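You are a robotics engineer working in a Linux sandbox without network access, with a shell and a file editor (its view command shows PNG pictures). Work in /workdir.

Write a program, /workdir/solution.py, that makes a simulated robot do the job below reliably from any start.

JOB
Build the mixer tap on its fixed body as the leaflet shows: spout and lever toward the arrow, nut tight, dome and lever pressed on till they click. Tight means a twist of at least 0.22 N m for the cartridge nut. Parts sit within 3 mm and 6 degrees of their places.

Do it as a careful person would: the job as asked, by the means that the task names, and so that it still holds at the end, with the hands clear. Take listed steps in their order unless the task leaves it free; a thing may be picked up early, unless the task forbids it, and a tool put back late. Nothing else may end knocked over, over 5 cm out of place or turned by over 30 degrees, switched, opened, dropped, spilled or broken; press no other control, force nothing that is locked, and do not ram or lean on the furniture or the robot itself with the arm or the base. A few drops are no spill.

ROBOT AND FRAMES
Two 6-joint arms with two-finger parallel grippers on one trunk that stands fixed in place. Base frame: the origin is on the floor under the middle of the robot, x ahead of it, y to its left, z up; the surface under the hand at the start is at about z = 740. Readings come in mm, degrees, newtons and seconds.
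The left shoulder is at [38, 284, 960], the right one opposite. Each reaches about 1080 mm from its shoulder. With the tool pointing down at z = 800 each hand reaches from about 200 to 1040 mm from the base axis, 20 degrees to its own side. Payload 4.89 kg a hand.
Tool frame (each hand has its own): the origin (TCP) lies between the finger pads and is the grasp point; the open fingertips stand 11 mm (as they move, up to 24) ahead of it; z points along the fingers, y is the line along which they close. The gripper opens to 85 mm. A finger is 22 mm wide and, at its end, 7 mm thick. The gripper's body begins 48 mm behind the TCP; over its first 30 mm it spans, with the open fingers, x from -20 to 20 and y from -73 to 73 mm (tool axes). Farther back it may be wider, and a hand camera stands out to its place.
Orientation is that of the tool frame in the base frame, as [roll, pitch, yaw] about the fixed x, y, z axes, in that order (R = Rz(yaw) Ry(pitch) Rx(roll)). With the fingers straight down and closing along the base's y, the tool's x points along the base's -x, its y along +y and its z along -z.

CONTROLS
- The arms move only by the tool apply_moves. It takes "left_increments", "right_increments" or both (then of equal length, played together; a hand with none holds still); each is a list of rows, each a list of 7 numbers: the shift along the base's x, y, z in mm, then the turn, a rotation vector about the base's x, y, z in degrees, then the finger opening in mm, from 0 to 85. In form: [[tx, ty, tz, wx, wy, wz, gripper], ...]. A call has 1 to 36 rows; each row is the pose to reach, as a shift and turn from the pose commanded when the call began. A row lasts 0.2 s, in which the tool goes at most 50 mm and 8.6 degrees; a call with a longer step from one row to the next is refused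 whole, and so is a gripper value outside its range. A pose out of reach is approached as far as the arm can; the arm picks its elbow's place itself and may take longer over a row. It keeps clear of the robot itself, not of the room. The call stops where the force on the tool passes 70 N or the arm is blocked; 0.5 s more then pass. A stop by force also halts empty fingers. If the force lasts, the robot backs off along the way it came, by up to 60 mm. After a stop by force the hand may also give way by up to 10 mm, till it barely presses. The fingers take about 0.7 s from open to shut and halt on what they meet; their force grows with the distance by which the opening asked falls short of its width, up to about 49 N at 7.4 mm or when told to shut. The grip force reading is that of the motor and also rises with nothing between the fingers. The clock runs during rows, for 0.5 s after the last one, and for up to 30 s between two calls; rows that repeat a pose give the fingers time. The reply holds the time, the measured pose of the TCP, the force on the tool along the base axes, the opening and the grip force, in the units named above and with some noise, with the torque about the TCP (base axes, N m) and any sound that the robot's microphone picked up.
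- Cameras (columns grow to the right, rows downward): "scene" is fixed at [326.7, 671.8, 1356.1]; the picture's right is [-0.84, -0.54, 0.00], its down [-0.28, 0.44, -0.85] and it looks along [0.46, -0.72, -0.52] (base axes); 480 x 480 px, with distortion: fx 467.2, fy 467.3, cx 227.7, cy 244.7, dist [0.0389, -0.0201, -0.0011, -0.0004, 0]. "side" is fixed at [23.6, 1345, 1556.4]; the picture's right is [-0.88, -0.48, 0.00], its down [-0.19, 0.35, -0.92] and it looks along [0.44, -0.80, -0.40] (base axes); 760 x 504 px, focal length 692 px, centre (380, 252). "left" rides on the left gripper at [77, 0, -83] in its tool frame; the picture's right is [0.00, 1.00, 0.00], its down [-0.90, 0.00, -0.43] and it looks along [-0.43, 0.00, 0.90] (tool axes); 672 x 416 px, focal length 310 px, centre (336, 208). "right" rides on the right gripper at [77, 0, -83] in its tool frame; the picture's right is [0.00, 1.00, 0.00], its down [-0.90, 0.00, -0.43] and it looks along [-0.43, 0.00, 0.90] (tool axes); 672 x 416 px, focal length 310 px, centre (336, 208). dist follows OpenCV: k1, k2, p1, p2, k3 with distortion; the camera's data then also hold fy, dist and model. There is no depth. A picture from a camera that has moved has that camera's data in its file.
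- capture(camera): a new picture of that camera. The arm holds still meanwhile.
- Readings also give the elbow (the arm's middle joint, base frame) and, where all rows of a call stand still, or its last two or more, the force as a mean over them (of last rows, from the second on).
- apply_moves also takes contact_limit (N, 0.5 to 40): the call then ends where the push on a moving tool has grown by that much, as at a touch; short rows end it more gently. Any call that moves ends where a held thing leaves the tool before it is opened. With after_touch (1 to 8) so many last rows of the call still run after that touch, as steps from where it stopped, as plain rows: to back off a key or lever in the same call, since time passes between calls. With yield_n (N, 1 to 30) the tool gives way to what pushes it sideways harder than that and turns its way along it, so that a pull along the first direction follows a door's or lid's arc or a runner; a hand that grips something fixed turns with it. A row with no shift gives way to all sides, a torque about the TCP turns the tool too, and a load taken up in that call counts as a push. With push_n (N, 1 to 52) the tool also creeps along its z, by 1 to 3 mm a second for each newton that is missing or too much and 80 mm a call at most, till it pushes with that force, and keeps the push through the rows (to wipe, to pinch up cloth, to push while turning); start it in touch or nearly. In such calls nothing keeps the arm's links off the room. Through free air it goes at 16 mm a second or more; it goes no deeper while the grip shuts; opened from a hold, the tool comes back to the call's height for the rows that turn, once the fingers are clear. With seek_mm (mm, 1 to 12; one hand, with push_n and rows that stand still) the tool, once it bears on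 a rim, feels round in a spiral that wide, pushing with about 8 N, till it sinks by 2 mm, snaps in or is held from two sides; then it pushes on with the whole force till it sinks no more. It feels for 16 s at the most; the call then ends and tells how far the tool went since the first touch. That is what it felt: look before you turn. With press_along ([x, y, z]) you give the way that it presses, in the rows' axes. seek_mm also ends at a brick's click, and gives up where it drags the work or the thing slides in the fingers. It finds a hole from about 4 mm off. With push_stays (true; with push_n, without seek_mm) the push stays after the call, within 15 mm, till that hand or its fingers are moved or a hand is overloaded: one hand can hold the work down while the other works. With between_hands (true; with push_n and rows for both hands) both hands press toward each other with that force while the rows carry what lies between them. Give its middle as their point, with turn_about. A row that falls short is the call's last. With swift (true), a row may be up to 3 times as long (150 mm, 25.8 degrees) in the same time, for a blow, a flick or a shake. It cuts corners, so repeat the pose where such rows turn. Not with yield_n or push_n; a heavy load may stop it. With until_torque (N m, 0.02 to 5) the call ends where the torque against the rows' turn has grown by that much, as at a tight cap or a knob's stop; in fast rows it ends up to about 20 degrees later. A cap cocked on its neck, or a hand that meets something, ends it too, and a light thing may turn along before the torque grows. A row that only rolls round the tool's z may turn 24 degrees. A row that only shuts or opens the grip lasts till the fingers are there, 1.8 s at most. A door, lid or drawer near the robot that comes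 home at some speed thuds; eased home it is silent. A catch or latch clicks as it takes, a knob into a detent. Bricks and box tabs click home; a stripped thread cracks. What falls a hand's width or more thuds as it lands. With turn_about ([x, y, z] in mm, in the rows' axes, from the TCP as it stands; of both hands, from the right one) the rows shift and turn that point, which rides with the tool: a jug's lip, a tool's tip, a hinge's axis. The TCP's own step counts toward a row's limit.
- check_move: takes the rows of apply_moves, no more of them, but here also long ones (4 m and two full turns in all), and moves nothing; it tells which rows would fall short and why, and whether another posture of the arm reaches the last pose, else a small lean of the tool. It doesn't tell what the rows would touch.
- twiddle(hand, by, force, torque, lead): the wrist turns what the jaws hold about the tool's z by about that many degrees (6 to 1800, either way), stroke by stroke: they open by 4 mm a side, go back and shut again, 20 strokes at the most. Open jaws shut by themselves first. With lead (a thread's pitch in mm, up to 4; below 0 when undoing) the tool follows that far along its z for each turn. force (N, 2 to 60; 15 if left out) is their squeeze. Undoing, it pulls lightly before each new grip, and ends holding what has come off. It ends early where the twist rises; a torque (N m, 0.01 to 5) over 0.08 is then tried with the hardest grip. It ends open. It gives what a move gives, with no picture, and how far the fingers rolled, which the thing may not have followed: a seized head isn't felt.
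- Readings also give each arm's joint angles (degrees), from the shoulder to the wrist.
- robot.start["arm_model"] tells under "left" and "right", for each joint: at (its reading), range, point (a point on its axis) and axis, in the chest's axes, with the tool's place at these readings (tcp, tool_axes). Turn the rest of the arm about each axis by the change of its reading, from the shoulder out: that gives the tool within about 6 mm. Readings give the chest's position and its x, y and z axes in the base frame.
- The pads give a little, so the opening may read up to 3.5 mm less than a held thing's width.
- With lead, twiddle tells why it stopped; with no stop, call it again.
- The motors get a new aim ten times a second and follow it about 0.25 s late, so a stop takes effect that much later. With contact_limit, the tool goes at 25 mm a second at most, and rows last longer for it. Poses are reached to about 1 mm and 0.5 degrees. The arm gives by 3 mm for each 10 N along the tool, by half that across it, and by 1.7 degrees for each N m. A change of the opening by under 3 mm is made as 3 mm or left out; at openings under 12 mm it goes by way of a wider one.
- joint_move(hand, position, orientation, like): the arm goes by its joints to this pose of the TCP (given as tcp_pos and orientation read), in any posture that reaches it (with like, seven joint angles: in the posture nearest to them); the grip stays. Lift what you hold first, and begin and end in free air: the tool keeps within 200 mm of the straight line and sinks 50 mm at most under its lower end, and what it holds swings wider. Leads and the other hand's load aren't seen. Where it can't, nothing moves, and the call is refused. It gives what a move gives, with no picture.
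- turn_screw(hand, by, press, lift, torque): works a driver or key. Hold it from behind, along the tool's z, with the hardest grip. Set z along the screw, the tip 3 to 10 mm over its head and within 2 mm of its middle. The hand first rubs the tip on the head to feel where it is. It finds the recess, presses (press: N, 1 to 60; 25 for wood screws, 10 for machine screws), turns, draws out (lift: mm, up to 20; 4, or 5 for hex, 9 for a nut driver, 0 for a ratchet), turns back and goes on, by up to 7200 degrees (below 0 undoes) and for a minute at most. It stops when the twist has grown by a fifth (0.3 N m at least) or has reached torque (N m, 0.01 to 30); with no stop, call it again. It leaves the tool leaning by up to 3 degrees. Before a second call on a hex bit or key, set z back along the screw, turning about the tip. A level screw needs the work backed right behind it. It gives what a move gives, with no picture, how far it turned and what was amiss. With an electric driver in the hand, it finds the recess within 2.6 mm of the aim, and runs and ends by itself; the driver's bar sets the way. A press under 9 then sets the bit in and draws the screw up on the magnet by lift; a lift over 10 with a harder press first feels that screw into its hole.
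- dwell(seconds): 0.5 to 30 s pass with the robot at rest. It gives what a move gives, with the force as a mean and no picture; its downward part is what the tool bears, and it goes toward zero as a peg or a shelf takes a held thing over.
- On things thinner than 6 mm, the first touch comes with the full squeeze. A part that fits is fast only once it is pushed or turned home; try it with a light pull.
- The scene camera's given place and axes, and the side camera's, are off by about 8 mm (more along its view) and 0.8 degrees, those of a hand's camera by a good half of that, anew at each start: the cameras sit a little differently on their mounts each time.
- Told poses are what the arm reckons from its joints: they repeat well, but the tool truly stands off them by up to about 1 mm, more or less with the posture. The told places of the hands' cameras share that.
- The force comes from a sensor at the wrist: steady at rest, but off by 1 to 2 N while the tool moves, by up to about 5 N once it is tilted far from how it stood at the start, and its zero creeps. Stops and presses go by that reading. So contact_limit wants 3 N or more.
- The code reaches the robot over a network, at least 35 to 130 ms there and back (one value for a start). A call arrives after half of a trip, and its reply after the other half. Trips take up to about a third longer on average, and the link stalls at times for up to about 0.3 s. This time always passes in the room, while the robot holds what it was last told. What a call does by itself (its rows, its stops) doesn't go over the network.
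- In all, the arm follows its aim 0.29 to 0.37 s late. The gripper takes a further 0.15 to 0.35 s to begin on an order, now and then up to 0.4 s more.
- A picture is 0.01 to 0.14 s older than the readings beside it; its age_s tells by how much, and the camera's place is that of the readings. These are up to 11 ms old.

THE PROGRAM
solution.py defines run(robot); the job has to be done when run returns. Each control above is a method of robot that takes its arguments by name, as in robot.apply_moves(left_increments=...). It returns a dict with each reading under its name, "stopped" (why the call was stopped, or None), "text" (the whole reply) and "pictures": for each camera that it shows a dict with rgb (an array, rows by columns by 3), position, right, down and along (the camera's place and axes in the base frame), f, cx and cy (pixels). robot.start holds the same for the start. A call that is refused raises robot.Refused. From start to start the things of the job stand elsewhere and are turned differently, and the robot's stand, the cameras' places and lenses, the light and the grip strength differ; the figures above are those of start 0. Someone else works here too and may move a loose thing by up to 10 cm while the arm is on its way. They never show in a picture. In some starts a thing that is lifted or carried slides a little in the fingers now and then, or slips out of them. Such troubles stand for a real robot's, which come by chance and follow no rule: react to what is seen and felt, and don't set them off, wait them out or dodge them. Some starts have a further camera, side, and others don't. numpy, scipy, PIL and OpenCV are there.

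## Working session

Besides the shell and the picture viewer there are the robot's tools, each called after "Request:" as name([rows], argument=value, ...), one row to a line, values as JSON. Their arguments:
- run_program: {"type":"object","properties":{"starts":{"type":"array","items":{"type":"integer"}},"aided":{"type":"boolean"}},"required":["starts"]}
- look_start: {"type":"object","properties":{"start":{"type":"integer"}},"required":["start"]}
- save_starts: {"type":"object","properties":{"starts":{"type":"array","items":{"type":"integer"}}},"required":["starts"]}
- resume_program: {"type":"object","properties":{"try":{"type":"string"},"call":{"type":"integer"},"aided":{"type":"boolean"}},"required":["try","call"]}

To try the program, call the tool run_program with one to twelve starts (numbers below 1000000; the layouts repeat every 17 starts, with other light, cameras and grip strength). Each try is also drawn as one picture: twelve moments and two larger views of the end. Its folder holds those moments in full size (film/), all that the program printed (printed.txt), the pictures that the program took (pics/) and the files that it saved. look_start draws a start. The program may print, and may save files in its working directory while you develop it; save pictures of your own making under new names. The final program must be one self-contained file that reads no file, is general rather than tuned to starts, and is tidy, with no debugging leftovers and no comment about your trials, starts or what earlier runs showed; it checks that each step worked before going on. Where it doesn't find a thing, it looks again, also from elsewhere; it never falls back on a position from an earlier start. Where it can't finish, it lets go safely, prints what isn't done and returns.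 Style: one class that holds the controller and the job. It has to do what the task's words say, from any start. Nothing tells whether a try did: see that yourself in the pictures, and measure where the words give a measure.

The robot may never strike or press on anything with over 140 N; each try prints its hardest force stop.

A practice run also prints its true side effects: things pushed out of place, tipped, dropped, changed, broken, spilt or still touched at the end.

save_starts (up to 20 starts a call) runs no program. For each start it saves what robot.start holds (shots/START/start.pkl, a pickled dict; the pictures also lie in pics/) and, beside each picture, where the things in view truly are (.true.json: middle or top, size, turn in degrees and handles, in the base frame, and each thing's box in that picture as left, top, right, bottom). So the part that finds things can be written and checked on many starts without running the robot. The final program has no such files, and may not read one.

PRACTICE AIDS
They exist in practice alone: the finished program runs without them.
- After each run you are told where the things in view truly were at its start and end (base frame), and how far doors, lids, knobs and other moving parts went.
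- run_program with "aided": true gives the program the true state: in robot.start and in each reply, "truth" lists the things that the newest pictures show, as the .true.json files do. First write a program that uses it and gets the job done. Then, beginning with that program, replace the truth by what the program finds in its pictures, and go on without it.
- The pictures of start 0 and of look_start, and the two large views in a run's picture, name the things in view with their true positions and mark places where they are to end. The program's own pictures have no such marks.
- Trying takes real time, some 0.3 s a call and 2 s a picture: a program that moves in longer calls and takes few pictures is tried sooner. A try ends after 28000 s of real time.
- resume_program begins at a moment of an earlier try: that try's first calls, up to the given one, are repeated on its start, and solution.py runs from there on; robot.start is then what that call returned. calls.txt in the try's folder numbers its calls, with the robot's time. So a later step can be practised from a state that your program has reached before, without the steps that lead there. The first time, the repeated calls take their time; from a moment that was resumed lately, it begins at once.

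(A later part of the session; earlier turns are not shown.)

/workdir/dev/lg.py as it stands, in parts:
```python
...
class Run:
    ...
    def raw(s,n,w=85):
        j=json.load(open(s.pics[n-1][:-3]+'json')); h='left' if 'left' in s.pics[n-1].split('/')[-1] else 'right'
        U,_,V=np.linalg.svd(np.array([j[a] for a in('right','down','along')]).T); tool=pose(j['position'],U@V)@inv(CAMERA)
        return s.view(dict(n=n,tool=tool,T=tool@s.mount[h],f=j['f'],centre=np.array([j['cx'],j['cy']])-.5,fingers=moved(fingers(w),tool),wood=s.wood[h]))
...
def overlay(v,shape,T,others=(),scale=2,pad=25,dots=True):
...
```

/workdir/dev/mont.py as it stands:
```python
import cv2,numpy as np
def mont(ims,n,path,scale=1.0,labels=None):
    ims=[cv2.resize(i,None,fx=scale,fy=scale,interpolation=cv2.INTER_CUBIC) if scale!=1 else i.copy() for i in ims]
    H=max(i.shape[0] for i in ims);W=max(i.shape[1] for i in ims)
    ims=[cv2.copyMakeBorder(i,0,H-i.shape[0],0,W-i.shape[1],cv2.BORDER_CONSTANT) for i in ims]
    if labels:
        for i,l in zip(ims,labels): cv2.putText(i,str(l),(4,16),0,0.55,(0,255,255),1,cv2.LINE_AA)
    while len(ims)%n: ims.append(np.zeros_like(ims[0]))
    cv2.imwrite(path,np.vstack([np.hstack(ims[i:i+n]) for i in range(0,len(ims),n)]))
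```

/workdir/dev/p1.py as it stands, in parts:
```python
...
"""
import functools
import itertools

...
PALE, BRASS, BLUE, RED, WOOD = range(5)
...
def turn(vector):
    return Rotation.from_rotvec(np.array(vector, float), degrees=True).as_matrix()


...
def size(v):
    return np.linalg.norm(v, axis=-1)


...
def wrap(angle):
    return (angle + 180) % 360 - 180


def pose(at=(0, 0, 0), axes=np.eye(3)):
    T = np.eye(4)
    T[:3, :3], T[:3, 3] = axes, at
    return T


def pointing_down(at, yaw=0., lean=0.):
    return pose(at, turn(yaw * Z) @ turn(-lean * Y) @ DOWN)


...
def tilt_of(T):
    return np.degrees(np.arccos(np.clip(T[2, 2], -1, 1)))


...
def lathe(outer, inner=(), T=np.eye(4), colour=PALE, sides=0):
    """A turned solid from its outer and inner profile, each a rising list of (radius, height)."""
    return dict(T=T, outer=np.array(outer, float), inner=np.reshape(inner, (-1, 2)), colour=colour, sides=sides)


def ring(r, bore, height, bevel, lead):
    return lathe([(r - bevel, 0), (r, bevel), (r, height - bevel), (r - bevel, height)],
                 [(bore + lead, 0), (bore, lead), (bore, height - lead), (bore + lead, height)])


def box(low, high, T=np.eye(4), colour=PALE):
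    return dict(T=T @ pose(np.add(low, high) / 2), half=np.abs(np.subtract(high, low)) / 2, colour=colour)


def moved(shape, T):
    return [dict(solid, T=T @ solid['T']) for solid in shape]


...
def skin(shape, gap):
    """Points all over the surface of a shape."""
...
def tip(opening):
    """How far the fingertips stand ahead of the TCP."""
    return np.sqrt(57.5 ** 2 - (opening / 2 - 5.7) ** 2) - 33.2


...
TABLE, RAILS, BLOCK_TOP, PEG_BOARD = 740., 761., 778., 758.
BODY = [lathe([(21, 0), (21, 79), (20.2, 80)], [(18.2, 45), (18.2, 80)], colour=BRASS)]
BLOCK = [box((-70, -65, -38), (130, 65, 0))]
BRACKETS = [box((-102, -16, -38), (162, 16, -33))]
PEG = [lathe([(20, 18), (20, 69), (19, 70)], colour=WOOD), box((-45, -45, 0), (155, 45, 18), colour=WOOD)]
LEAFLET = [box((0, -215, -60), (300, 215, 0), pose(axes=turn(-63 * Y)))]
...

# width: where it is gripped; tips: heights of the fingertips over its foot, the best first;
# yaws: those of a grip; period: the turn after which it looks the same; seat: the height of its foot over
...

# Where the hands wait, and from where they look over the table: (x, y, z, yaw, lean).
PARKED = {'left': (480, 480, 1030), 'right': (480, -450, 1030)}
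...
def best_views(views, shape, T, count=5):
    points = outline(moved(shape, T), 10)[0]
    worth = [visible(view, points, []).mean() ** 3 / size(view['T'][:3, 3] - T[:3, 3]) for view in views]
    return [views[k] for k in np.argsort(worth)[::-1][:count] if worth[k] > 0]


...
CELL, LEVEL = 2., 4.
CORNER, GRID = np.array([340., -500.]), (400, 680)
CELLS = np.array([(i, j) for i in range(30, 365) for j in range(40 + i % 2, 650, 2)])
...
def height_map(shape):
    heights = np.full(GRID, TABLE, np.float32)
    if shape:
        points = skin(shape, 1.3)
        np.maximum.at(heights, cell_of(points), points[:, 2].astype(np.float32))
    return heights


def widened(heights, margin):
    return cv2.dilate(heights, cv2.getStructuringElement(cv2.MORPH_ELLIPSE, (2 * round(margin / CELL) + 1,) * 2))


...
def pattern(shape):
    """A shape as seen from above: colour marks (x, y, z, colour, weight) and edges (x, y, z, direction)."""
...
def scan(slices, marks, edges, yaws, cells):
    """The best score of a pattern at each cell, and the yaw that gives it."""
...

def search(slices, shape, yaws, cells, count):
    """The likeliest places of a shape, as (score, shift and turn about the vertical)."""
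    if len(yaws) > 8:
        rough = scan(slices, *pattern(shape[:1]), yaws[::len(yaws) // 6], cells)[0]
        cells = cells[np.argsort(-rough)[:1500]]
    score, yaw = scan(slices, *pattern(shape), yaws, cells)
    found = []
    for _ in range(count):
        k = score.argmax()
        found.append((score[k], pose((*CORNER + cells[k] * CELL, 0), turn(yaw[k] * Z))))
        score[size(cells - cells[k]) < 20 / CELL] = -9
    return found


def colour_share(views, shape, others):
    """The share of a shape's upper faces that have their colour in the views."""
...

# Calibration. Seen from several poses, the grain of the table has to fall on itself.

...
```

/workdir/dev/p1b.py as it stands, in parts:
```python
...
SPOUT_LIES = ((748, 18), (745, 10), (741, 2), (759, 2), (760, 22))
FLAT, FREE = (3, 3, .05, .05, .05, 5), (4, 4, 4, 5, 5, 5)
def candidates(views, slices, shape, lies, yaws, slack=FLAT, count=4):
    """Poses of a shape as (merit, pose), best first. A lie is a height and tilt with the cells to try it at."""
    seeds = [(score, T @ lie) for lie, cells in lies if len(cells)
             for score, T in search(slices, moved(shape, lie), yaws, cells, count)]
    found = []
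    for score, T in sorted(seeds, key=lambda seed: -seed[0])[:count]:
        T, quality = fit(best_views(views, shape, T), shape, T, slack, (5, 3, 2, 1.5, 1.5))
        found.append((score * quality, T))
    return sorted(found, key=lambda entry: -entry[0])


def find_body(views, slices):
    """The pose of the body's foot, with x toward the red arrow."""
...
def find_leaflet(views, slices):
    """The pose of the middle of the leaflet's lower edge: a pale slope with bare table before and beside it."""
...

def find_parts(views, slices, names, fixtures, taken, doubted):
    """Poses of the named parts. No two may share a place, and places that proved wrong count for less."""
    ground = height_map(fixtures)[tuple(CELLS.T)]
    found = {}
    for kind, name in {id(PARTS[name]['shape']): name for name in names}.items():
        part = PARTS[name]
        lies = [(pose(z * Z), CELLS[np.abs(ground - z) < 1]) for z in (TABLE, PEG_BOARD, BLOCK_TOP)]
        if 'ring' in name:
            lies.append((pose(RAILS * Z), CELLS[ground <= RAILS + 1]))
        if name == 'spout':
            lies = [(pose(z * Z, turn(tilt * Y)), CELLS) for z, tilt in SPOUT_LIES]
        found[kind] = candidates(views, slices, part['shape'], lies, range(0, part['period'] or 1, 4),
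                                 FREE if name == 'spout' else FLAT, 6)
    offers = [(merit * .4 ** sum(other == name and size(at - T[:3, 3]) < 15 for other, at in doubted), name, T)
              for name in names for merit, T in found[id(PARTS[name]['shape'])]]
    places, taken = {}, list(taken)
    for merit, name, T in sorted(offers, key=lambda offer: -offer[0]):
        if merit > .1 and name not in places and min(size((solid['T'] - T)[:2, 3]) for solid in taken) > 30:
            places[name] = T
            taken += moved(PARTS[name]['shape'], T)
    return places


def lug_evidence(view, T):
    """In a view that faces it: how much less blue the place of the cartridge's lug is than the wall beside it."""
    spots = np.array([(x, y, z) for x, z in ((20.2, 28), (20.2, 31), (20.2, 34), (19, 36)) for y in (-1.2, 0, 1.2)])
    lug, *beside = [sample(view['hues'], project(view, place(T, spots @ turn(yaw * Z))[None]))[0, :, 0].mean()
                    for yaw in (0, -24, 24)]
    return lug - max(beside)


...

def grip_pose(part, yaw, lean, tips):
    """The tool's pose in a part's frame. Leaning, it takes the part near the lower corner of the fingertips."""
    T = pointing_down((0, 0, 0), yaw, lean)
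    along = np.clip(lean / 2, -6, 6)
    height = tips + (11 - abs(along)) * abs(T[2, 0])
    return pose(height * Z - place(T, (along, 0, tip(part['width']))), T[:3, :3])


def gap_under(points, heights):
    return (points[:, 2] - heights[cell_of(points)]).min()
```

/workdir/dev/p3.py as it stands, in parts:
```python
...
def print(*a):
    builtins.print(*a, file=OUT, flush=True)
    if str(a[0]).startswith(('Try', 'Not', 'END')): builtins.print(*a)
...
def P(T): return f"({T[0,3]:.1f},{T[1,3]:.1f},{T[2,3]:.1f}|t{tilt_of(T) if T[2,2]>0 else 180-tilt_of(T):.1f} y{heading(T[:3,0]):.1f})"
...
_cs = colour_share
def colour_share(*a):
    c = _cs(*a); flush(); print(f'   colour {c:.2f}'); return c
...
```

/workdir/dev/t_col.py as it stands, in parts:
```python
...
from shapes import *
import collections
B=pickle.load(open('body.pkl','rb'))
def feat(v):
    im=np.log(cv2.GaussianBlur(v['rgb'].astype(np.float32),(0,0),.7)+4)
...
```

```bash
cd /workdir/runs; sed -n '208,228p' 020_start58/calls.txt | cut -c1-220; ls 020_start58/pics | sed -n '125,140p'; cat 020_start58/pics/*_left.json | tail -c 600; cd ../dev; python lg.py 58 2 2 r61 r62 r80 r81
```

```text
208 442.3 s apply_moves
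209 445.2 s apply_moves
210 447.1 s apply_moves
211 448.7 s apply_moves
212 451.8 s apply_moves
213 456.2 s apply_moves
214 457.8 s apply_moves
215 459.5 s apply_moves
216 464.4 s apply_moves
217 467.5 s apply_moves
218 467.5 s capture
219 468.8 s apply_moves
220 473.1 s apply_moves
221 473.1 s capture
222 475.1 s apply_moves
223 477.2 s apply_moves
224 479.8 s apply_moves
225 484.4 s apply_moves
226 487.5 s apply_moves
227 489.1 s apply_moves
228 490.8 s apply_moves
237_right.json
237_right.png
241_right.json
241_right.png
254_left.json
254_left.png
257_left.json
257_left.png
267_right.json
267_right.png
269_right.json
269_right.png
271_right.json
271_right.png
273_right.json
273_right.png
7}{"position": [811.4, 273.4, 1032.9], "right": [-0.6401, -0.7683, 0.0041], "down": [-0.6939, 0.5804, 0.4261], "along": [-0.3297, 0.2699, -0.9047], "f": 310.2, "cx": 336.0, "cy": 208.0, "age_s": 0.093}{"position": [811.3, 371.1, 1032.3], "right": [0.6423, -0.7665, 0.0001], "down": [-0.6902, -0.5784, 0.4348], "along": [-0.3331, -0.2793, -0.9006], "f": 310.2, "cx": 336.0, "cy": 208.0, "age_s": 0.098}{"position": [637.3, -206.9, 926.1], "right": [-0.3425, -0.9395, -0.0028], "down": [-0.849, 0.3082, 0.4293], "along": [-0.4024, 0.1495, -0.9032], "f": 310.2, "cx": 336.0, "cy": 208.0, "age_s": 0.093}
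```

View /tmp/a.png

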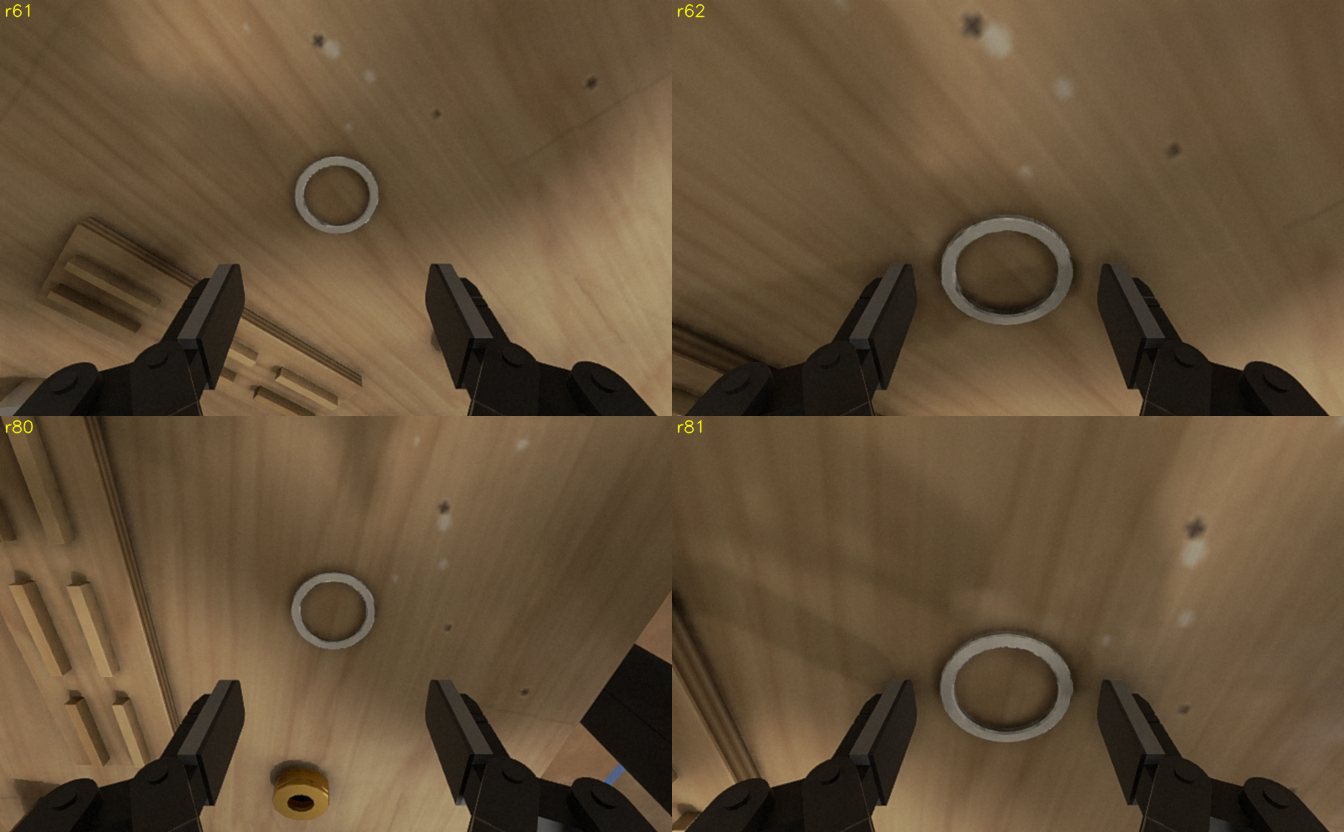

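```bash
cd /workdir; cp solution.py dev/sol_020.py; cat > solution.py <<'E'
import numpy as np
def run(robot):
    def show(tag,s): print(tag, s['left_tcp_pos'], s['left_orientation'], 'w',s['left_gripper_width'], 'g',s['left_grasp_force'], 'F',s['left_force'], s['stopped'])
    def rows(step,w,n=3,**o): return robot.apply_moves(left_increments=[[*step,0,0,0,w]]*n,**o)
    show('still',rows((0,0,0),73))
    show('shut47',rows((0,0,0),47)); robot.capture(camera='left')
    show('wait',rows((0,0,0),47))
    show('open',rows((0,0,0),73))
    for dz in (1.5,-1.5,-1.5,-1.5):
        show(f'dz{dz}',rows((0,0,dz),73))
        show(' shut47',rows((0,0,0),47))
        show(' wait',rows((0,0,0),47))
        show(' open',rows((0,0,0),73))
    show('up',rows((0,0,8),73))
    show('w58',rows((0,0,0),60))
    s=robot.apply_moves(left_increments=[[0,0,-k,0,0,0,60] for k in range(1,12)],contact_limit=4); show('touch',s)
    show(' wait',rows((0,0,0),60))
    show(' shut',rows((0,0,0),47))
    show(' wait',rows((0,0,0),47))
    show(' shut0',rows((0,0,0),0))
    show(' wait',rows((0,0,0),0))
    show(' lift',rows((0,0,15),0)); robot.capture(camera='left')
E
```

```text
(no output)
```

Request:
resume_program(try="020_start58", call=221)

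```text
start 58: the program ran to its end; ended at 520 s after 31 calls; force stops 1, the hardest at 70 N; side effects: mt slip1 is still touched; picture: runs/021_start58/film.png
truly, at the start (base frame, mm): base ring middle [704.0, -61.0, 765.0], turned -81.0 degrees; slip ring middle [718.0, -145.0, 763.0], turned -81.0 degrees; slip ring middle [732.0, -229.0, 763.0], turned -81.0 degrees; swivel spout middle [643.0, 405.0, 768.0], turned 162.0 degrees; tap cartridge middle [860.0, 64.0, 775.0], turned 153.0 degrees; cartridge nut middle [557.0, -7.0, 748.0], turned 2.0 degrees; dome cover middle [903.0, -195.0, 754.0], turned -37.0 degrees; tap lever middle [861.0, 242.0, 759.0], turned 59.0 degrees; ring rest middle [718.0, -145.0, 750.0], turned -81.0 degrees
truly, at the end (base frame, mm): base ring middle [725.0, 120.0, 782.0], turned -11.0 degrees; slip ring middle [725.0, 120.0, 788.0], turned -2.0 degrees; slip ring middle [560.0, -180.0, 755.0], turned -81.0 degrees; swivel spout middle [725.0, 200.0, 835.0], turned -90.0 degrees; tap cartridge middle [860.0, 64.0, 775.0], turned 153.0 degrees; cartridge nut middle [557.0, -7.0, 748.0], turned 2.0 degrees; dome cover middle [903.0, -195.0, 754.0], turned -37.0 degrees; tap lever middle [861.0, 242.0, 759.0], turned 59.0 degrees; ring rest middle [718.0, -145.0, 750.0], turned -81.0 degrees
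.2] [179.9, 0.2, -130.1] w 47.7 g 0.9 F [-0.6, 0.9, 5.0] None
open [559.3, -180.0, 764.3] [179.8, 0.2, -130.1] w 73.3 g 0.0 F [0.5, 0.2, -0.3] None
dz1.5 [559.3, -179.9, 763.3] [179.8, 0.2, -130.1] w 73.3 g 0.1 F [0.4, 0.2, -0.1] None
 shut47 [559.5, -180.1, 764.3] [179.9, 0.2, -130.1] w 47.7 g 0.1 F [0.7, 0.2, 3.1] None
 wait [559.5, -180.1, 764.3] [179.9, 0.2, -130.1] w 47.7 g 0.1 F [0.3, 0.3, 3.1] None
 open [559.3, -179.5, 763.0] [179.9, 0.2, -130.1] w 73.6 g 0.0 F [0.1, -0.1, -0.1] None
dz-1.5 [559.3, -179.5, 761.9] [179.9, 0.2, -130.1] w 73.6 g 0.0 F [0.2, 0.1, 0.0] None
 shut47 [559.6, -180.0, 764.9] [-180.0, 0.2, -130.1] w 43.2 g 0.6 F [0.0, 0.6, 5.3] stopped in row 1 (left hand): the force on the tool passed its limit at 70 N (the readings are from after the stop); the commanded pose is now the measured one
 wait [559.6, -180.0, 764.9] [-180.0, 0.2, -130.1] w 43.2 g 1.6 F [-0.3, 0.9, 4.8] None
 open [559.4, -180.0, 765.0] [-180.0, 0.2, -130.1] w 73.0 g 0.0 F [-0.1, -0.2, -0.6] None
dz-1.5 [559.4, -179.7, 762.1] [-180.0, 0.2, -130.1] w 73.0 g 0.0 F [0.2, -0.1, 0.2] None
 shut47 [559.6, -180.1, 764.8] [-180.0, 0.2, -130.1] w 47.4 g 0.8 F [0.9, -0.5, 4.6] None
 wait [559.6, -180.1, 764.8] [-180.0, 0.2, -130.1] w 47.4 g 1.0 F [0.6, 0.0, 5.0] None
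 open [559.5, -180.0, 764.8] [-180.0, 0.2, -130.1] w 73.0 g 0.1 F [0.4, 0.2, -0.2] None
dz-1.5 [559.4, -180.2, 760.2] [-180.0, 0.2, -130.1] w 73.0 g 0.1 F [0.5, 0.5, -0.1] None
 shut47 [559.4, -180.2, 760.3] [-180.0, 0.2, -130.1] w 53.8 g 31.7 F [0.5, 0.2, -0.2] None
 wait [559.4, -180.2, 760.3] [-180.0, 0.2, -130.1] w 53.8 g 32.0 F [0.8, -0.1, 0.1] None
 open [559.4, -180.2, 760.3] [-180.0, 0.2, -130.1] w 73.6 g 0.0 F [0.4, -0.1, -0.1] None
up [559.5, -179.9, 768.7] [-180.0, 0.2, -130.1] w 73.6 g 0.0 F [0.4, 0.2, -0.4] None
w58 [559.5, -179.9, 768.7] [-180.0, 0.2, -130.1] w 60.5 g 0.1 F [0.3, 0.1, -0.4] None
touch [559.5, -179.9, 758.0] [-180.0, 0.1, -130.1] w 60.5 g 0.1 F [0.4, 0.1, 0.7] None
 wait [559.5, -179.8, 758.0] [179.9, 0.1, -130.1] w 60.5 g 0.1 F [0.9, 0.2, 0.2] None
 shut [559.3, -180.1, 759.5] [179.9, 0.1, -130.1] w 53.8 g 31.5 F [0.3, 0.4, 4.4] None
 wait [559.3, -180.1, 759.5] [179.9, 0.1, -130.1] w 53.8 g 31.8 F [0.0, 0.8, 4.7] None
 shut0 [559.3, -180.1, 759.5] [179.9, 0.0, -130.1] w 53.8 g 39.8 F [-0.2, 0.3, 3.4] None
 wait [559.3, -180.1, 759.5] [179.9, 0.0, -130.1] w 53.8 g 40.3 F [0.1, 0.4, 3.7] None
 lift [559.1, -179.8, 772.6] [179.9, 0.1, -130.1] w 53.8 g 39.9 F [0.6, 0.7, -0.8] None
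```

```bash
cd /workdir; cp dev/sol_020.py solution.py; ls runs/019_start51 runs/019_start52; grep -n "map_table\|Trying" runs/019_start51/printed.txt | head; cat dev/t_map.py; cat dev/mont.py; python -c "import scipy,cv2,sys;print(scipy.__version__,cv2.__version__,sys.version)"; ls runs/019_start51/pics | grep png | tr '\n' ' '
```

```text
runs/019_start51:
calls.txt
film
film.png
log.pkl
pics
printed.txt
solution.py

runs/019_start52:
calls.txt
film
film.png
log.pkl
pics
printed.txt
solution.py
1:map_table () [0] t=0 cpu=0
61:Trying again: the spout left the fingers.
62:map_table () [125] t=278 cpu=55
65:Trying again: no hand has room at the spout.
66:map_table () [170] t=371 cpu=85
69:Trying again: no hand has room at the spout.
70:map_table () [212] t=482 cpu=117
73:Trying again: no hand has room at the spout.
import sys,time,pickle,glob
exec(open('p1.py').read()+open('p1b.py').read())
import data,tr
def load(s):
    P=pickle.load(open(glob.glob(f'/workdir/runs/00[78]_start{34+s}/views.pkl')[0],'rb')); out=[]
    for h in 'LR':
        V=[]
        for k,p in P.items():
            if k[0]!=h: continue
            tool=data.toolpose(p)
            v=dict(T=tool@data.mount(s,h),tool=tool,f=p['f'],centre=np.array([p['cx'],p['cy']])-.5,rgb=p['rgb'],image=np.sqrt(p['rgb'].astype(np.float32)/255+.02),fingers=moved(fingers(85),tool),hues=hues(p['rgb']))
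            v['free']=free_pixels(v,5); V.append(v)
        wood=np.median(np.vstack([v['hues'][10:240,100:570].reshape(-1,2) for v in V]),0)
        for v in V: v['colours']=colour_maps(v['hues']-wood)
        out+=V
    truth={}
    for p in P.values():
        for t in p['truth']: truth[t['name'],tuple(t['centre'])]=t
    return out,list(truth.values())
if __name__=='__main__':
  B=pickle.load(open('body.pkl','rb'))
  for s in map(int,sys.argv[1:]):
    views,truth=load(s); t0=time.time(); slices=functools.cache(functools.partial(level_slice,views))
    T=find_body(views,slices); o=[f'body {T[:2,3]-B[s][:2]} {heading(T[:3,0]):.1f}']
    def tp(n,back,dy=90):
        t=[t for t in truth if n in t['name']][0]; R=turn(Z*(t['yaw']+dy)); return np.array(t['centre'])[:2]-back*R[:2,0],t['yaw']+dy
    def err(T,n,back,dy=90,per=360):
        p,y=tp(n,back,dy); return f'{size(T[:2,3]-p):.0f}/{(heading(T[:3,0])-y+per/2)%per-per/2:.0f}'
    o.append('leaf '+err(find_leaflet(views,slices),'leaflet',96.5))
    c=candidates(views,slices,PEG,[(pose(TABLE*Z),CELLS)],range(0,360,5)); o.append('peg '+' '.join(f"{m:.2f}:{err(T,'peg',55)}" for m,T in c[:2]))
    c=candidates(views,slices,REST,[(pose(RAILS*Z),CELLS)],range(0,180,4)); o.append('rest '+' '.join(f"{m:.2f}:{err(T,'rest',0,0,180)}" for m,T in c[:2]))
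    Tc=dict(tr.truths(truth))['cartridge']; Tf=fit(best_views(views,PARTS['cartridge']['shape'],Tc),PARTS['cartridge']['shape'],Tc,(3,3,.05,.05,.05,.05))[0]
    o.append(f"lug {np.array([lug_evidence(views,Tf@pose(axes=turn(a*Z)),[]) for a in (0,90,180,270)])}")
    print(s,*o,f'{time.time()-t0:.0f}s',flush=True)
import cv2,numpy as np
def mont(ims,n,path,scale=1.0,labels=None):
    ims=[cv2.resize(i,None,fx=scale,fy=scale,interpolation=cv2.INTER_CUBIC) if scale!=1 else i.copy() for i in ims]
    H=max(i.shape[0] for i in ims);W=max(i.shape[1] for i in ims)
    ims=[cv2.copyMakeBorder(i,0,H-i.shape[0],0,W-i.shape[1],cv2.BORDER_CONSTANT) for i in ims]
    if labels:
        for i,l in zip(ims,labels): cv2.putText(i,str(l),(4,16),0,0.55,(0,255,255),1,cv2.LINE_AA)
    while len(ims)%n: ims.append(np.zeros_like(ims[0]))
    cv2.imwrite(path,np.vstack([np.hstack(ims[i:i+n]) for i in range(0,len(ims),n)]))
1.16.1 4.12.0 3.13.15 (main, Aug  5 2026, 12:25:43) [GCC 15.3.0]
000_left.png 000_right.png 000_scene.png 000_side.png 004_right.png 006_right.png 009_right.png 011_right.png 014_right.png 016_right.png 022_left.png 024_left.png 027_left.png 029_left.png 032_left.png 034_left.png 037_left.png 039_left.png 042_left.png 046_left.png 051_left.png 057_left.png 060_left.png 065_left.png 068_left.png 076_left.png 084_left.png 094_right.png 098_right.png 103_right.png 117_left.png 120_left.png 125_left.png 127_left.png 131_left.png 139_left.png 144_left.png 147_left.png 158_right.png 161_right.png 163_right.png 165_right.png 167_right.png 170_right.png 176_left.png 178_left.png 181_left.png 183_left.png 185_left.png 187_left.png 189_left.png 192_left.png 194_left.png 197_left.png 202_left.png 208_right.png 210_right.png 212_right.png 215_right.png 217_right.png 219_right.png 223_left.png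 225_left.png 228_left.png 230_left.png 232_left.png 234_left.png 236_left.png 238_left.png 241_left.png 244_left.png 248_left.png 254_right.png 256_right.png 258_right.png 260_right.png 263_right.png 265_right.png 269_left.png 271_left.png 273_left.png 275_left.png 277_left.png 280_left.png 282_left.png 284_left.png 286_left.png 289_left.png 293_left.png 
```

```bash
cd /workdir; sed -n '38,64p' runs/019_start51/printed.txt | cut -c1-200
```

```text
   follow_up x1 pic[28] q0.73 d[-0.09  0.08  0.01 -0.   -0.   -0.01] -> (621.2,-182.3,740.0|t0.0 y0.2)
   colour 0.98
   shut w53.6
present ('lower slip ring',) [98] t=228 cpu=53
   measure_hold x1 pic[29] q0.73 d[ 0.27 -0.15  0.11 -0.   -0.14 -0.  ] -> (0.3,-0.1,20.8|t0.1 y180.0)
   measure_tap x1 pic[29] q0.72 d[-0.31  0.05 -0.   -0.    0.   -0.  ] -> (774.8,118.5,778.0|t0.0 y90.6)
   measure_hold x1 pic[30] q0.72 d[-0.1   0.02  0.09  0.   -0.05  0.  ] -> (0.2,-0.1,20.9|t0.2 y-180.0)
   measure_tap x1 pic[29, 30] q0.74 d[ 0.07 -0.02 -0.   -0.    0.   -0.  ] -> (774.9,118.4,778.0|t0.0 y90.6)
   force [0.8 0.5 0. ] z 893.2
   measure_hold x1 pic[31] q0.70 d[ 0.47 -0.29 -0.04  0.   -0.33  0.  ] -> (0.6,-0.4,20.9|t0.5 y-180.0)
   lower True left -0.5 at (774.4,117.7,798.6|t0.6 y-0.1)
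   measure_tap x1 pic[32] q0.71 d[ 0.23  0.05 -0.   -0.   -0.    0.  ] -> (775.1,118.5,778.0|t0.0 y90.6)
   best_fit x2 pic[32] q0.71 d[-0.    0.   -6.89 -0.   -0.   -0.  ] -> (775.1,118.5,784.1|t0.0 y-0.0)
   ON TAP lower slip ring [-1.89 -0.  ]
take ('spout',) [114] t=256 cpu=54
   plan left (661.5,278.8,780.5|t5.1 y110.5) direct=True
   follow_up x1 pic[33] q0.62 d[ 0.39  0.31  0.21 -0.04  0.02 -0.79] -> (660.6,282.3,742.5|t5.1 y-70.3)
   colour 0.74
   follow_up x1 pic[34] q0.68 d[-0.33  0.5   0.73 -0.16 -0.15  0.  ] -> (660.2,282.8,743.2|t4.9 y-70.3)
   colour 0.70
   shut w52.9
present ('spout',) [123] t=272 cpu=55
   [125] left {} [705.3, 206.3, 865.9] F[-0.1, -0.6, -0.9] w43.3   stopped in row 15 (left hand): the held thing left the tool; the commanded 
Trying again: the spout left the fingers.
map_table () [125] t=278 cpu=55
   body (775.1,118.5,778.0|t0.0 y90.6) upper slip ring(815.0,-207.3,761.0|t0.0 y-0.0) nut(926.6,-80.3,740.0|t0.0 y21.1) lever(850.2,302.5,740.0|t0.0 y-31.4) dome(923.5,13.6,740.0|t0.0 y0.0) cartridge(
take ('spout',) [170] t=371 cpu=84
```

View /workdir/runs/019_start51/pics/178_left.png

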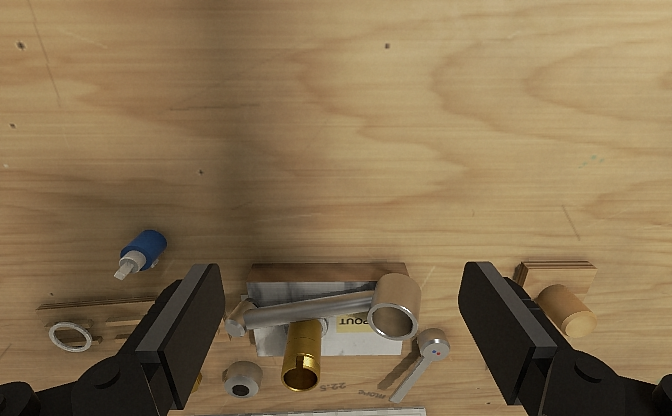

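```bash
cd /workdir/dev; mkdir -p old; cp p1.py p1b.py p2.py p3.py old/
python - <<'E'
s=open('p1.py').read()
a=s.index("# width: where it is gripped"); b=s.index("# Where the hands wait")
new='''RING, BASE_RING = [ring(26.5, 21.4, 4, .3, .6)], [ring(28.5, 21.4, 8, .6, .8)]
TUBE = pose((26, 0, 20), turn(67 * Y))
SPOUT = [ring(26.5, 21.5, 50, .7, .9), lathe([(11, 0), (11, 151)], T=TUBE),
         lathe([(13.5, 57), (13.5, 90), (11, 92)], T=pose((172, 0, 0)))]
CARTRIDGE = [lathe([(17, 0), (17.5, .5), (17.5, 38)], colour=BLUE), lathe([(11, 38), (11, 51), (10, 52)]),
             box((-4.5, -4.5, 52), (4.5, 4.5, 70)), box((17, -2.6, 25.5), (20.2, 2.6, 36))]
NUT = [lathe([(24, 0), (24.4, .4), (24.4, 15.6), (24, 16)], [(21, 0), (21, 12.5), (11.8, 12.5), (11.8, 16)],
             colour=BRASS, sides=12)]
DOME = [lathe([(28, 0), (28, 18), (26, 23.5), (13.5, 28)], [(25, 0), (25, 21), (13.5, 21), (13.5, 28)])]
LEVER = [lathe([(21.8, 0), (21.8, 19), (19, 24.5)]), box((0, -8, -7), (92, 8, 0), pose((19, 0, 25), turn(-9 * Y))),
         *[lathe([(2.7, 24.5), (2.7, 24.6)], T=pose(y * Y), colour=colour) for y, colour in ((4, RED), (-4, BLUE))]]
NUT_TORQUE, NUT_LEAD = .35, 1.5

LEANS = (0, 8, -8, 16, -16, 24, -24, 32, -32, 40, -40, 48, -48)
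STEEPEST = 53


def grips(width, tips, yaws, leans=LEANS, T=np.eye(4), depth=0, cost=lambda yaw: 0):
    """Ways to take a solid across its axis, as (cost, width, tool pose). Tips are heights of the fingertips
    on the axis, the best first. Leaning, the fingers bear near their lower corner."""
    found = []
    for (rank, height), yaw, lean in itertools.product(enumerate(tips), yaws, leans):
        along = np.clip(lean / 2, -6, 6) * (depth == 0)
        spot = pointing_down((height + (11 - abs(along)) * abs(np.sin(np.radians(lean)))) * Z, yaw, lean)
        found.append((20 * rank + cost(yaw), width, T @ spot @ pose((-along, 0, depth - tip(width)))))
    return found


def either_way_up(width, tips, yaws, height, **options):
    return (grips(width, tips, yaws, **options)
            + grips(width, tips[:1], yaws, T=pose(height * Z, turn(180 * X)), **options))


def tipped(pitch, roll=0, spin=0):
    return turn(pitch * Y) @ turn(roll * X) @ turn(spin * Z)


# lies: the ways in which a part rests on the table, the upright one first; tumbles: all the ways in which it may
# have fallen; period: the turn after which it looks the same; width: that of the grip with which it is mounted;
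# seat: the height of its foot over that of the body; proud: how far above this it first bears;
# aim: its yaw from the arrow, if that matters.
Part = collections.namedtuple('Part', 'shape grips lies tumbles period width seat proud aim', defaults=(0, None))
ALL_ROUND = range(0, 360, 10)
SIDEWISE = [side + yaw for side in (90, 270) for yaw in range(-30, 31, 10)]
TILTS = [tipped(0, roll) for roll in range(0, 181, 15)]
ROLLS = [tipped(pitch, roll) for pitch in range(-32, 33, 8) for roll in range(0, 360, 30)]
ON_EDGE = [tipped(0, 90, spin) for spin in range(15, 360, 30)]
SLIP_RING = Part(RING, grips(53, (-3, .3), ALL_ROUND), [tipped(0)], TILTS[:6], 0, 53, 8)
PARTS = {
    'base ring': SLIP_RING._replace(shape=BASE_RING, grips=grips(57, (-3, .8), ALL_ROUND), width=57, seat=0),
    'lower slip ring': SLIP_RING,
    'spout': Part(SPOUT, grips(53, (37.5,), SIDEWISE, cost=lambda yaw: abs(wrap(2 * yaw - 180)) / 4)
                  + grips(22, (45, 25, 70), range(0, 360, 15), (90, -90, 67, -67), TUBE, depth=5),
                  [tipped(18.4), tipped(4, 90), tipped(4, -90)], [R @ tipped(20) for R in ROLLS], 360, 53, 12, 0, 0),
    'upper slip ring': SLIP_RING._replace(seat=62),
    'cartridge': Part(CARTRIDGE, grips(9, (53.5,), range(0, 360, 90), (0,)) + grips(36, (14, 22), ALL_ROUND),
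                      [tipped(0)], TILTS[:10], 360, 9, 44, 19, 90),
    'nut': Part(NUT, either_way_up(49, (2.5, 6), range(15, 360, 30), 16), [tipped(0)] + ON_EDGE, TILTS, 30, 49, 70, 6),
    'dome': Part(DOME, either_way_up(56, (3,), range(15, 360, 15), 18), [tipped(0)] + ON_EDGE, TILTS, 0, 56, 67, 1),
    'lever': Part(LEVER, either_way_up(43.6, (3,), ALL_ROUND, 19, cost=lambda yaw: abs(wrap(2 * yaw)) / 8),
                  [tipped(0), tipped(7, 90), tipped(7, -90)], ROLLS, 360, 43.6, 96.5, 1, 0),
}

'''
s=s[:a]+new+s[b:]
s=s.replace("import functools\n","import collections\nimport functools\n")
old=s[s.index("def search("):s.index("def colour_share(")]
s=s.replace(old,'''def search(slices, shape, yaws, cells, count):
    """The likeliest places of a shape, as (score, shift and turn about the vertical)."""
    if len(yaws) > 8 and len(cells) > 1500:
        rough = scan(slices, *pattern(shape[:1]), range(0, 360, 60 if tilt_of(shape[0]['T']) < 25 else 20), cells)[0]
        cells = cells[np.argsort(-rough)[:1500]]
    score, yaw = scan(slices, *pattern(shape), yaws, cells)
    found = []
    for _ in range(count):
        k = score.argmax()
        found.append((score[k], pose((*CORNER + cells[k] * CELL, 0), turn(yaw[k] * Z))))
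        score[size(cells - cells[k]) < 20 / CELL] = -9
    return found


''')
old=s[s.index("def colour_share("):s.index("# Calibration.")]
s=s.replace(old,'')
open('p1.py','w').write(s)

s=open('p1b.py').read()
a=s.index("def find_parts("); b=s.index("def lug_evidence")
s=s[:a]+'''def resting(shape, axes, ground=TABLE):
    """The pose of a shape that rests on the ground with these axes, its first solid over the origin."""
    middle = axes @ skin(shape[:1], 6).mean(0)
    return pose((-middle[0], -middle[1], ground - (skin(shape, 6) @ axes[2]).min()), axes)


def find_upright(views, slices, part, fixtures):
    """Poses of a part that stands as it is laid out."""
    ground = height_map(fixtures)[tuple(CELLS.T)]
    lies = [(pose(z * Z), CELLS[np.abs(ground - z) < 1]) for z in (TABLE, PEG_BOARD, BLOCK_TOP)]
    if part.shape is RING or part.shape is BASE_RING:
        lies.append((pose(RAILS * Z), CELLS[ground <= RAILS + 1]))
    if part.shape is SPOUT:
        lies = [(pose(z * Z, tipped(pitch)), CELLS) for z, pitch in SPOUT_LIES]
    return candidates(views, slices, part.shape, lies, range(0, part.period or 1, 4),
                      FREE if part.shape is SPOUT else FLAT, 6)


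def find_fallen(views, slices, part, fixtures, others):
    """Poses of a part that may lie anyhow, wherever its colour shows and no other part is."""
    colour = np.max([slices(z)[..., part.shape[0]['colour']] for z in TABLE + np.array([4, 20, 36, 52])], 0)
    spots = (cv2.GaussianBlur(colour, (0, 0), 8) - cv2.GaussianBlur(colour, (0, 0), 24))[tuple(CELLS.T)]
    ground, taken = height_map(fixtures)[tuple(CELLS.T)], widened(height_map(others), 10)[tuple(CELLS.T)] > TABLE
    spots[taken | (ground > BLOCK_TOP + 1)] = -1
    likely = (spots > np.sort(spots)[-6000]) | (np.abs(ground - BLOCK_TOP) < 1) & ~taken
    grounds = [(TABLE, likely)] + [(z, likely & (np.abs(ground - z) < 6)) for z in (PEG_BOARD, BLOCK_TOP)]
    lies = [(resting(part.shape, axes, z), CELLS[there]) for axes in part.tumbles for z, there in grounds]
    return candidates(views, slices, part.shape, lies, range(0, 360, 4 if len(part.shape) > 1 else 15), FREE, 16)


'''+s[b:]
a=s.index("def grip_pose("); b=s.index("def gap_under")
s=s[:a]+s[b:]
s=s.replace("(5, 3, 2, 1.5, 1.5))","(7, 5, 4, 3, 2, 1.5, 1.5))")
open('p1b.py','w').write(s)
E
cat > t_fall.py <<'E'
from lg import *
def setup(tag,first):
    r=Run(tag); views=[r.raw(n) for n in range(first,first+17)]
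    slices=functools.cache(functools.partial(level_slice,views))
    return r,views,slices
if __name__=='__main__':
    tag,first,name=sys.argv[1],int(sys.argv[2]),sys.argv[3]
    r,views,slices=setup(tag,first); t0=time.time()
    body=find_body(views,slices)
    peg = candidates(views, slices, PEG, [(pose(TABLE * Z), CELLS)], range(0, 360, 5))[0][1]
    fx=moved(BLOCK+BRACKETS+BODY,body)+moved(PEG,peg)+moved(LEAFLET, find_leaflet(views, slices))
    print('body',P(body),time.time()-t0)
    others=[]
    for n,p in PARTS.items():
        if n=='lower slip ring': continue
        c=find_upright(views,slices,p,fx); print(n,*[f'{m:.2f}{P(T)}' for m,T in c[:3]],f'{time.time()-t0:.0f}')
        if n!=name and c[0][0]>.4: others+=moved(p.shape,c[0][1])
    c=find_fallen(views,slices,PARTS[name],fx,others); print(f'{time.time()-t0:.0f}')
    for m,T in c: print(f'{m:.2f}{P(T)} up{T[2,:3]}')
    T=c[0][1]; mont([overlay(v,PARTS[name].shape,T,fx,2) for v in best_views(views,PARTS[name].shape,T,6)],3,f'/tmp/f{tag}.png')
E
(python t_fall.py 54 32 spout > /tmp/o1 2>&1 & python t_fall.py 51 35 spout > /tmp/o2 2>&1; wait); cat /tmp/o1 /tmp/o2
```

```text
body (776.2,170.4,778.0|t0.0 y90.0) 11.644876718521118
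base ring 0.56(733.2,-164.7,761.0|t0.0 y0.0) 0.30(741.8,-163.1,740.0|t0.0 y0.0) 0.29(775.7,170.2,778.0|t0.0 y-0.0) 17
spout 0.24(775.2,168.7,740.8|t2.2 y119.8) 0.19(587.5,242.0,741.4|t18.6 y-71.7) 0.16(724.3,276.5,737.5|t7.8 y-94.9) 45
upper slip ring 1.11(732.1,-165.4,761.0|t0.0 y-0.0) 0.34(886.8,-23.7,761.0|t0.0 y0.0) 0.24(741.7,-165.3,740.0|t0.0 y0.0) 47
cartridge 0.57(805.1,-280.5,740.0|t0.0 y133.6) 0.12(1001.8,318.4,740.0|t0.0 y147.6) 0.11(604.4,231.9,740.0|t0.0 y-48.5) 52
nut 1.00(924.5,238.7,740.0|t0.0 y10.5) 0.31(778.5,169.6,778.0|t0.0 y28.3) 0.24(734.5,-163.1,740.0|t0.0 y-0.2) 55
dome 0.68(889.1,-22.6,740.0|t0.0 y0.0) 0.38(733.6,-165.1,740.0|t0.0 y0.0) 0.18(692.8,351.5,740.0|t0.0 y-0.0) 57
lever 0.83(691.4,359.0,740.0|t0.0 y-175.0) 0.25(671.7,355.9,740.0|t0.0 y-175.7) 0.23(636.8,67.2,740.0|t0.0 y103.1) 62
266
0.59(610.5,243.6,767.0|t90.0 y-56.1) up[-0.09  1.   -0.  ]
0.37(568.8,216.1,767.2|t89.7 y-57.0) up[-0.04 -1.   -0.  ]
0.33(610.5,243.7,767.0|t89.8 y-55.9) up[0.12 0.99 0.  ]
0.21(706.1,183.0,764.2|t87.0 y-101.6) up[ 0.03 -1.    0.05]
0.20(1067.7,-80.7,781.9|t69.7 y44.2) up[ 0.53 -0.77 -0.35]
0.20(973.2,263.7,765.3|t85.9 y-99.1) up[ 0.05 -1.   -0.07]
0.20(757.7,167.9,763.8|t87.0 y-89.5) up[ 0.2   0.98 -0.05]
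0.19(791.5,242.5,761.5|t60.2 y-85.0) up[-0.15 -0.85  0.5 ]
0.19(1037.1,65.6,769.1|t87.3 y77.6) up[ 0.03 -1.   -0.05]
0.18(837.1,265.0,770.7|t89.4 y-102.0) up[-0.02  1.    0.01]
0.17(1023.0,68.9,780.0|t86.1 y71.0) up[-0.12 -0.99 -0.07]
0.17(791.8,273.9,762.3|t62.6 y-86.7) up[-0.16 -0.87  0.46]
0.15(754.0,173.7,762.0|t82.2 y75.5) up[ 0.28 -0.95  0.14]
0.14(701.7,159.7,768.1|t89.5 y-86.0) up[ 0.02 -1.   -0.01]
0.13(708.6,285.0,769.7|t89.2 y-108.1) up[-0.01 -1.    0.01]
0.13(702.9,161.9,767.0|t89.0 y97.5) up[-0.01  1.   -0.02]
body (774.5,118.5,778.0|t0.0 y90.2) 11.190065860748291
base ring 0.62(814.0,-206.9,761.0|t0.0 y-0.0) 0.30(823.3,-210.4,740.0|t0.0 y0.0) 0.23(914.8,15.2,761.0|t0.0 y0.0) 16
spout 0.19(1003.2,-52.2,747.5|t18.3 y92.1) 0.18(1003.8,271.5,741.8|t2.6 y-109.0) 0.18(1000.9,-35.1,747.0|t18.6 y93.8) 43
upper slip ring 1.17(814.9,-207.3,761.0|t0.0 y-0.0) 0.39(922.0,13.0,761.0|t0.0 y0.0) 0.28(828.4,-210.2,740.0|t0.0 y-0.0) 45
cartridge 0.59(674.8,-71.1,740.0|t0.0 y-151.6) 0.11(716.8,81.3,778.0|t0.0 y172.1) 0.11(1043.9,43.3,778.0|t0.0 y-120.1) 49
nut 1.02(926.6,-80.3,740.0|t0.0 y21.1) 0.24(776.6,121.0,778.0|t0.0 y10.5) 0.23(820.5,-205.8,740.0|t0.0 y0.7) 53
dome 0.72(923.5,13.6,740.0|t0.0 y0.0) 0.37(816.1,-207.7,740.0|t0.0 y-0.0) 0.15(848.9,295.2,740.0|t0.0 y0.0) 54
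lever 0.82(850.2,302.5,740.0|t0.0 y-31.4) 0.25(862.1,294.7,740.0|t0.0 y-30.8) 0.22(1017.4,33.0,740.0|t0.0 y-97.9) 58
248
0.54(718.4,232.1,786.2|t19.2 y-82.3) up[-0.33 -0.    0.94]
0.53(718.5,231.9,786.1|t18.9 y-82.4) up[-0.32 -0.    0.95]
0.26(693.4,147.8,762.6|t54.8 y-88.0) up[-0.08 -0.81  0.58]
0.25(707.3,91.3,762.4|t85.6 y-91.9) up[-0.04 -1.    0.08]
0.23(718.2,76.1,763.1|t61.5 y77.9) up[-0.13  0.87  0.48]
0.23(696.0,122.1,762.4|t54.7 y-78.1) up[-0.04 -0.81  0.58]
0.22(965.9,-36.3,781.4|t86.6 y102.8) up[-0.08  0.99 -0.06]
0.22(710.9,76.2,763.2|t85.7 y80.1) up[0.1  0.99 0.08]
0.22(1056.7,-115.2,779.7|t70.4 y39.9) up[ 0.55 -0.76 -0.34]
0.21(696.6,125.8,770.2|t86.7 y-83.2) up[-0.01 -1.   -0.06]
0.21(710.1,76.9,760.3|t84.9 y79.4) up[0.08 0.99 0.09]
0.20(698.1,149.4,769.8|t87.3 y-91.7) up[-0.01 -1.   -0.05]
0.19(1030.2,-32.3,769.1|t89.7 y86.9) up[ 0.14 -0.99 -0.01]
0.19(1034.1,-37.0,765.4|t88.8 y81.0) up[ 0.05 -1.   -0.02]
0.18(722.1,76.9,790.5|t52.0 y5.0) up[ 0.79  0.05 -0.62]
0.18(722.9,71.6,782.1|t62.5 y80.5) up[ 0.17  0.87 -0.46]
```

```bash
cd /workdir/dev; cat > /tmp/prof.py <<'E'
import sys; sys.path.insert(0,'/workdir/dev')
from t_fall import *
import cProfile,pstats
r,views,slices=setup('54',32)
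body=find_body(views,slices); fx=moved(BLOCK+BRACKETS+BODY,body)+moved(PEG,pose((810,555,740),turn(-90*Z)))+moved(LEAFLET, find_leaflet(views, slices))
cProfile.run("c=find_fallen(views,slices,PARTS['spout'],fx,[])",'/tmp/p.out')
pstats.Stats('/tmp/p.out').sort_stats('cumtime').print_stats(18)
E
python /tmp/prof.py | tail -28 | cut -c1-150
```

```text
Tue Dec 29 13:19:53 2026    /tmp/p.out

         22433154 function calls in 263.586 seconds

   Ordered by: cumulative time
   List reduced from 232 to 18 due to restriction <18>

   ncalls  tottime  percall  cumtime  percall filename:lineno(function)
        1    0.000    0.000  263.586  263.586 {built-in method builtins.exec}
        1    0.001    0.001  263.585  263.585 <string>:1(<module>)
        1    0.254    0.254  263.585  263.585 <string>:638(find_fallen)
        1    0.027    0.027  257.308  257.308 <string>:588(candidates)
      324    0.307    0.001  248.422    0.767 <string>:509(search)
      540    7.161    0.013  216.466    0.401 <string>:493(scan)
    33488   16.403    0.000  160.567    0.005 {built-in method builtins.sum}
  8452704   46.056    0.000  143.606    0.000 <string>:504(<genexpr>)
  8419776   97.551    0.000   97.551    0.000 {method 'take' of 'numpy.ndarray' objects}
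       45   32.654    0.726   45.223    1.005 <string>:449(level_slice)
      540    1.387    0.003   31.128    0.058 <string>:474(pattern)
     3660   14.332    0.004   28.656    0.008 <string>:103(distance)
    20960    8.673    0.000    8.673    0.000 <string>:63(local)
     1932    1.000    0.001    8.639    0.004 <string>:177(ray_clear)
       16    0.051    0.003    8.409    0.526 <string>:403(fit)
      560    0.124    0.000    8.097    0.014 <string>:387(edge_rows)
      832    0.069    0.000    5.353    0.006 <string>:365(visible)
```

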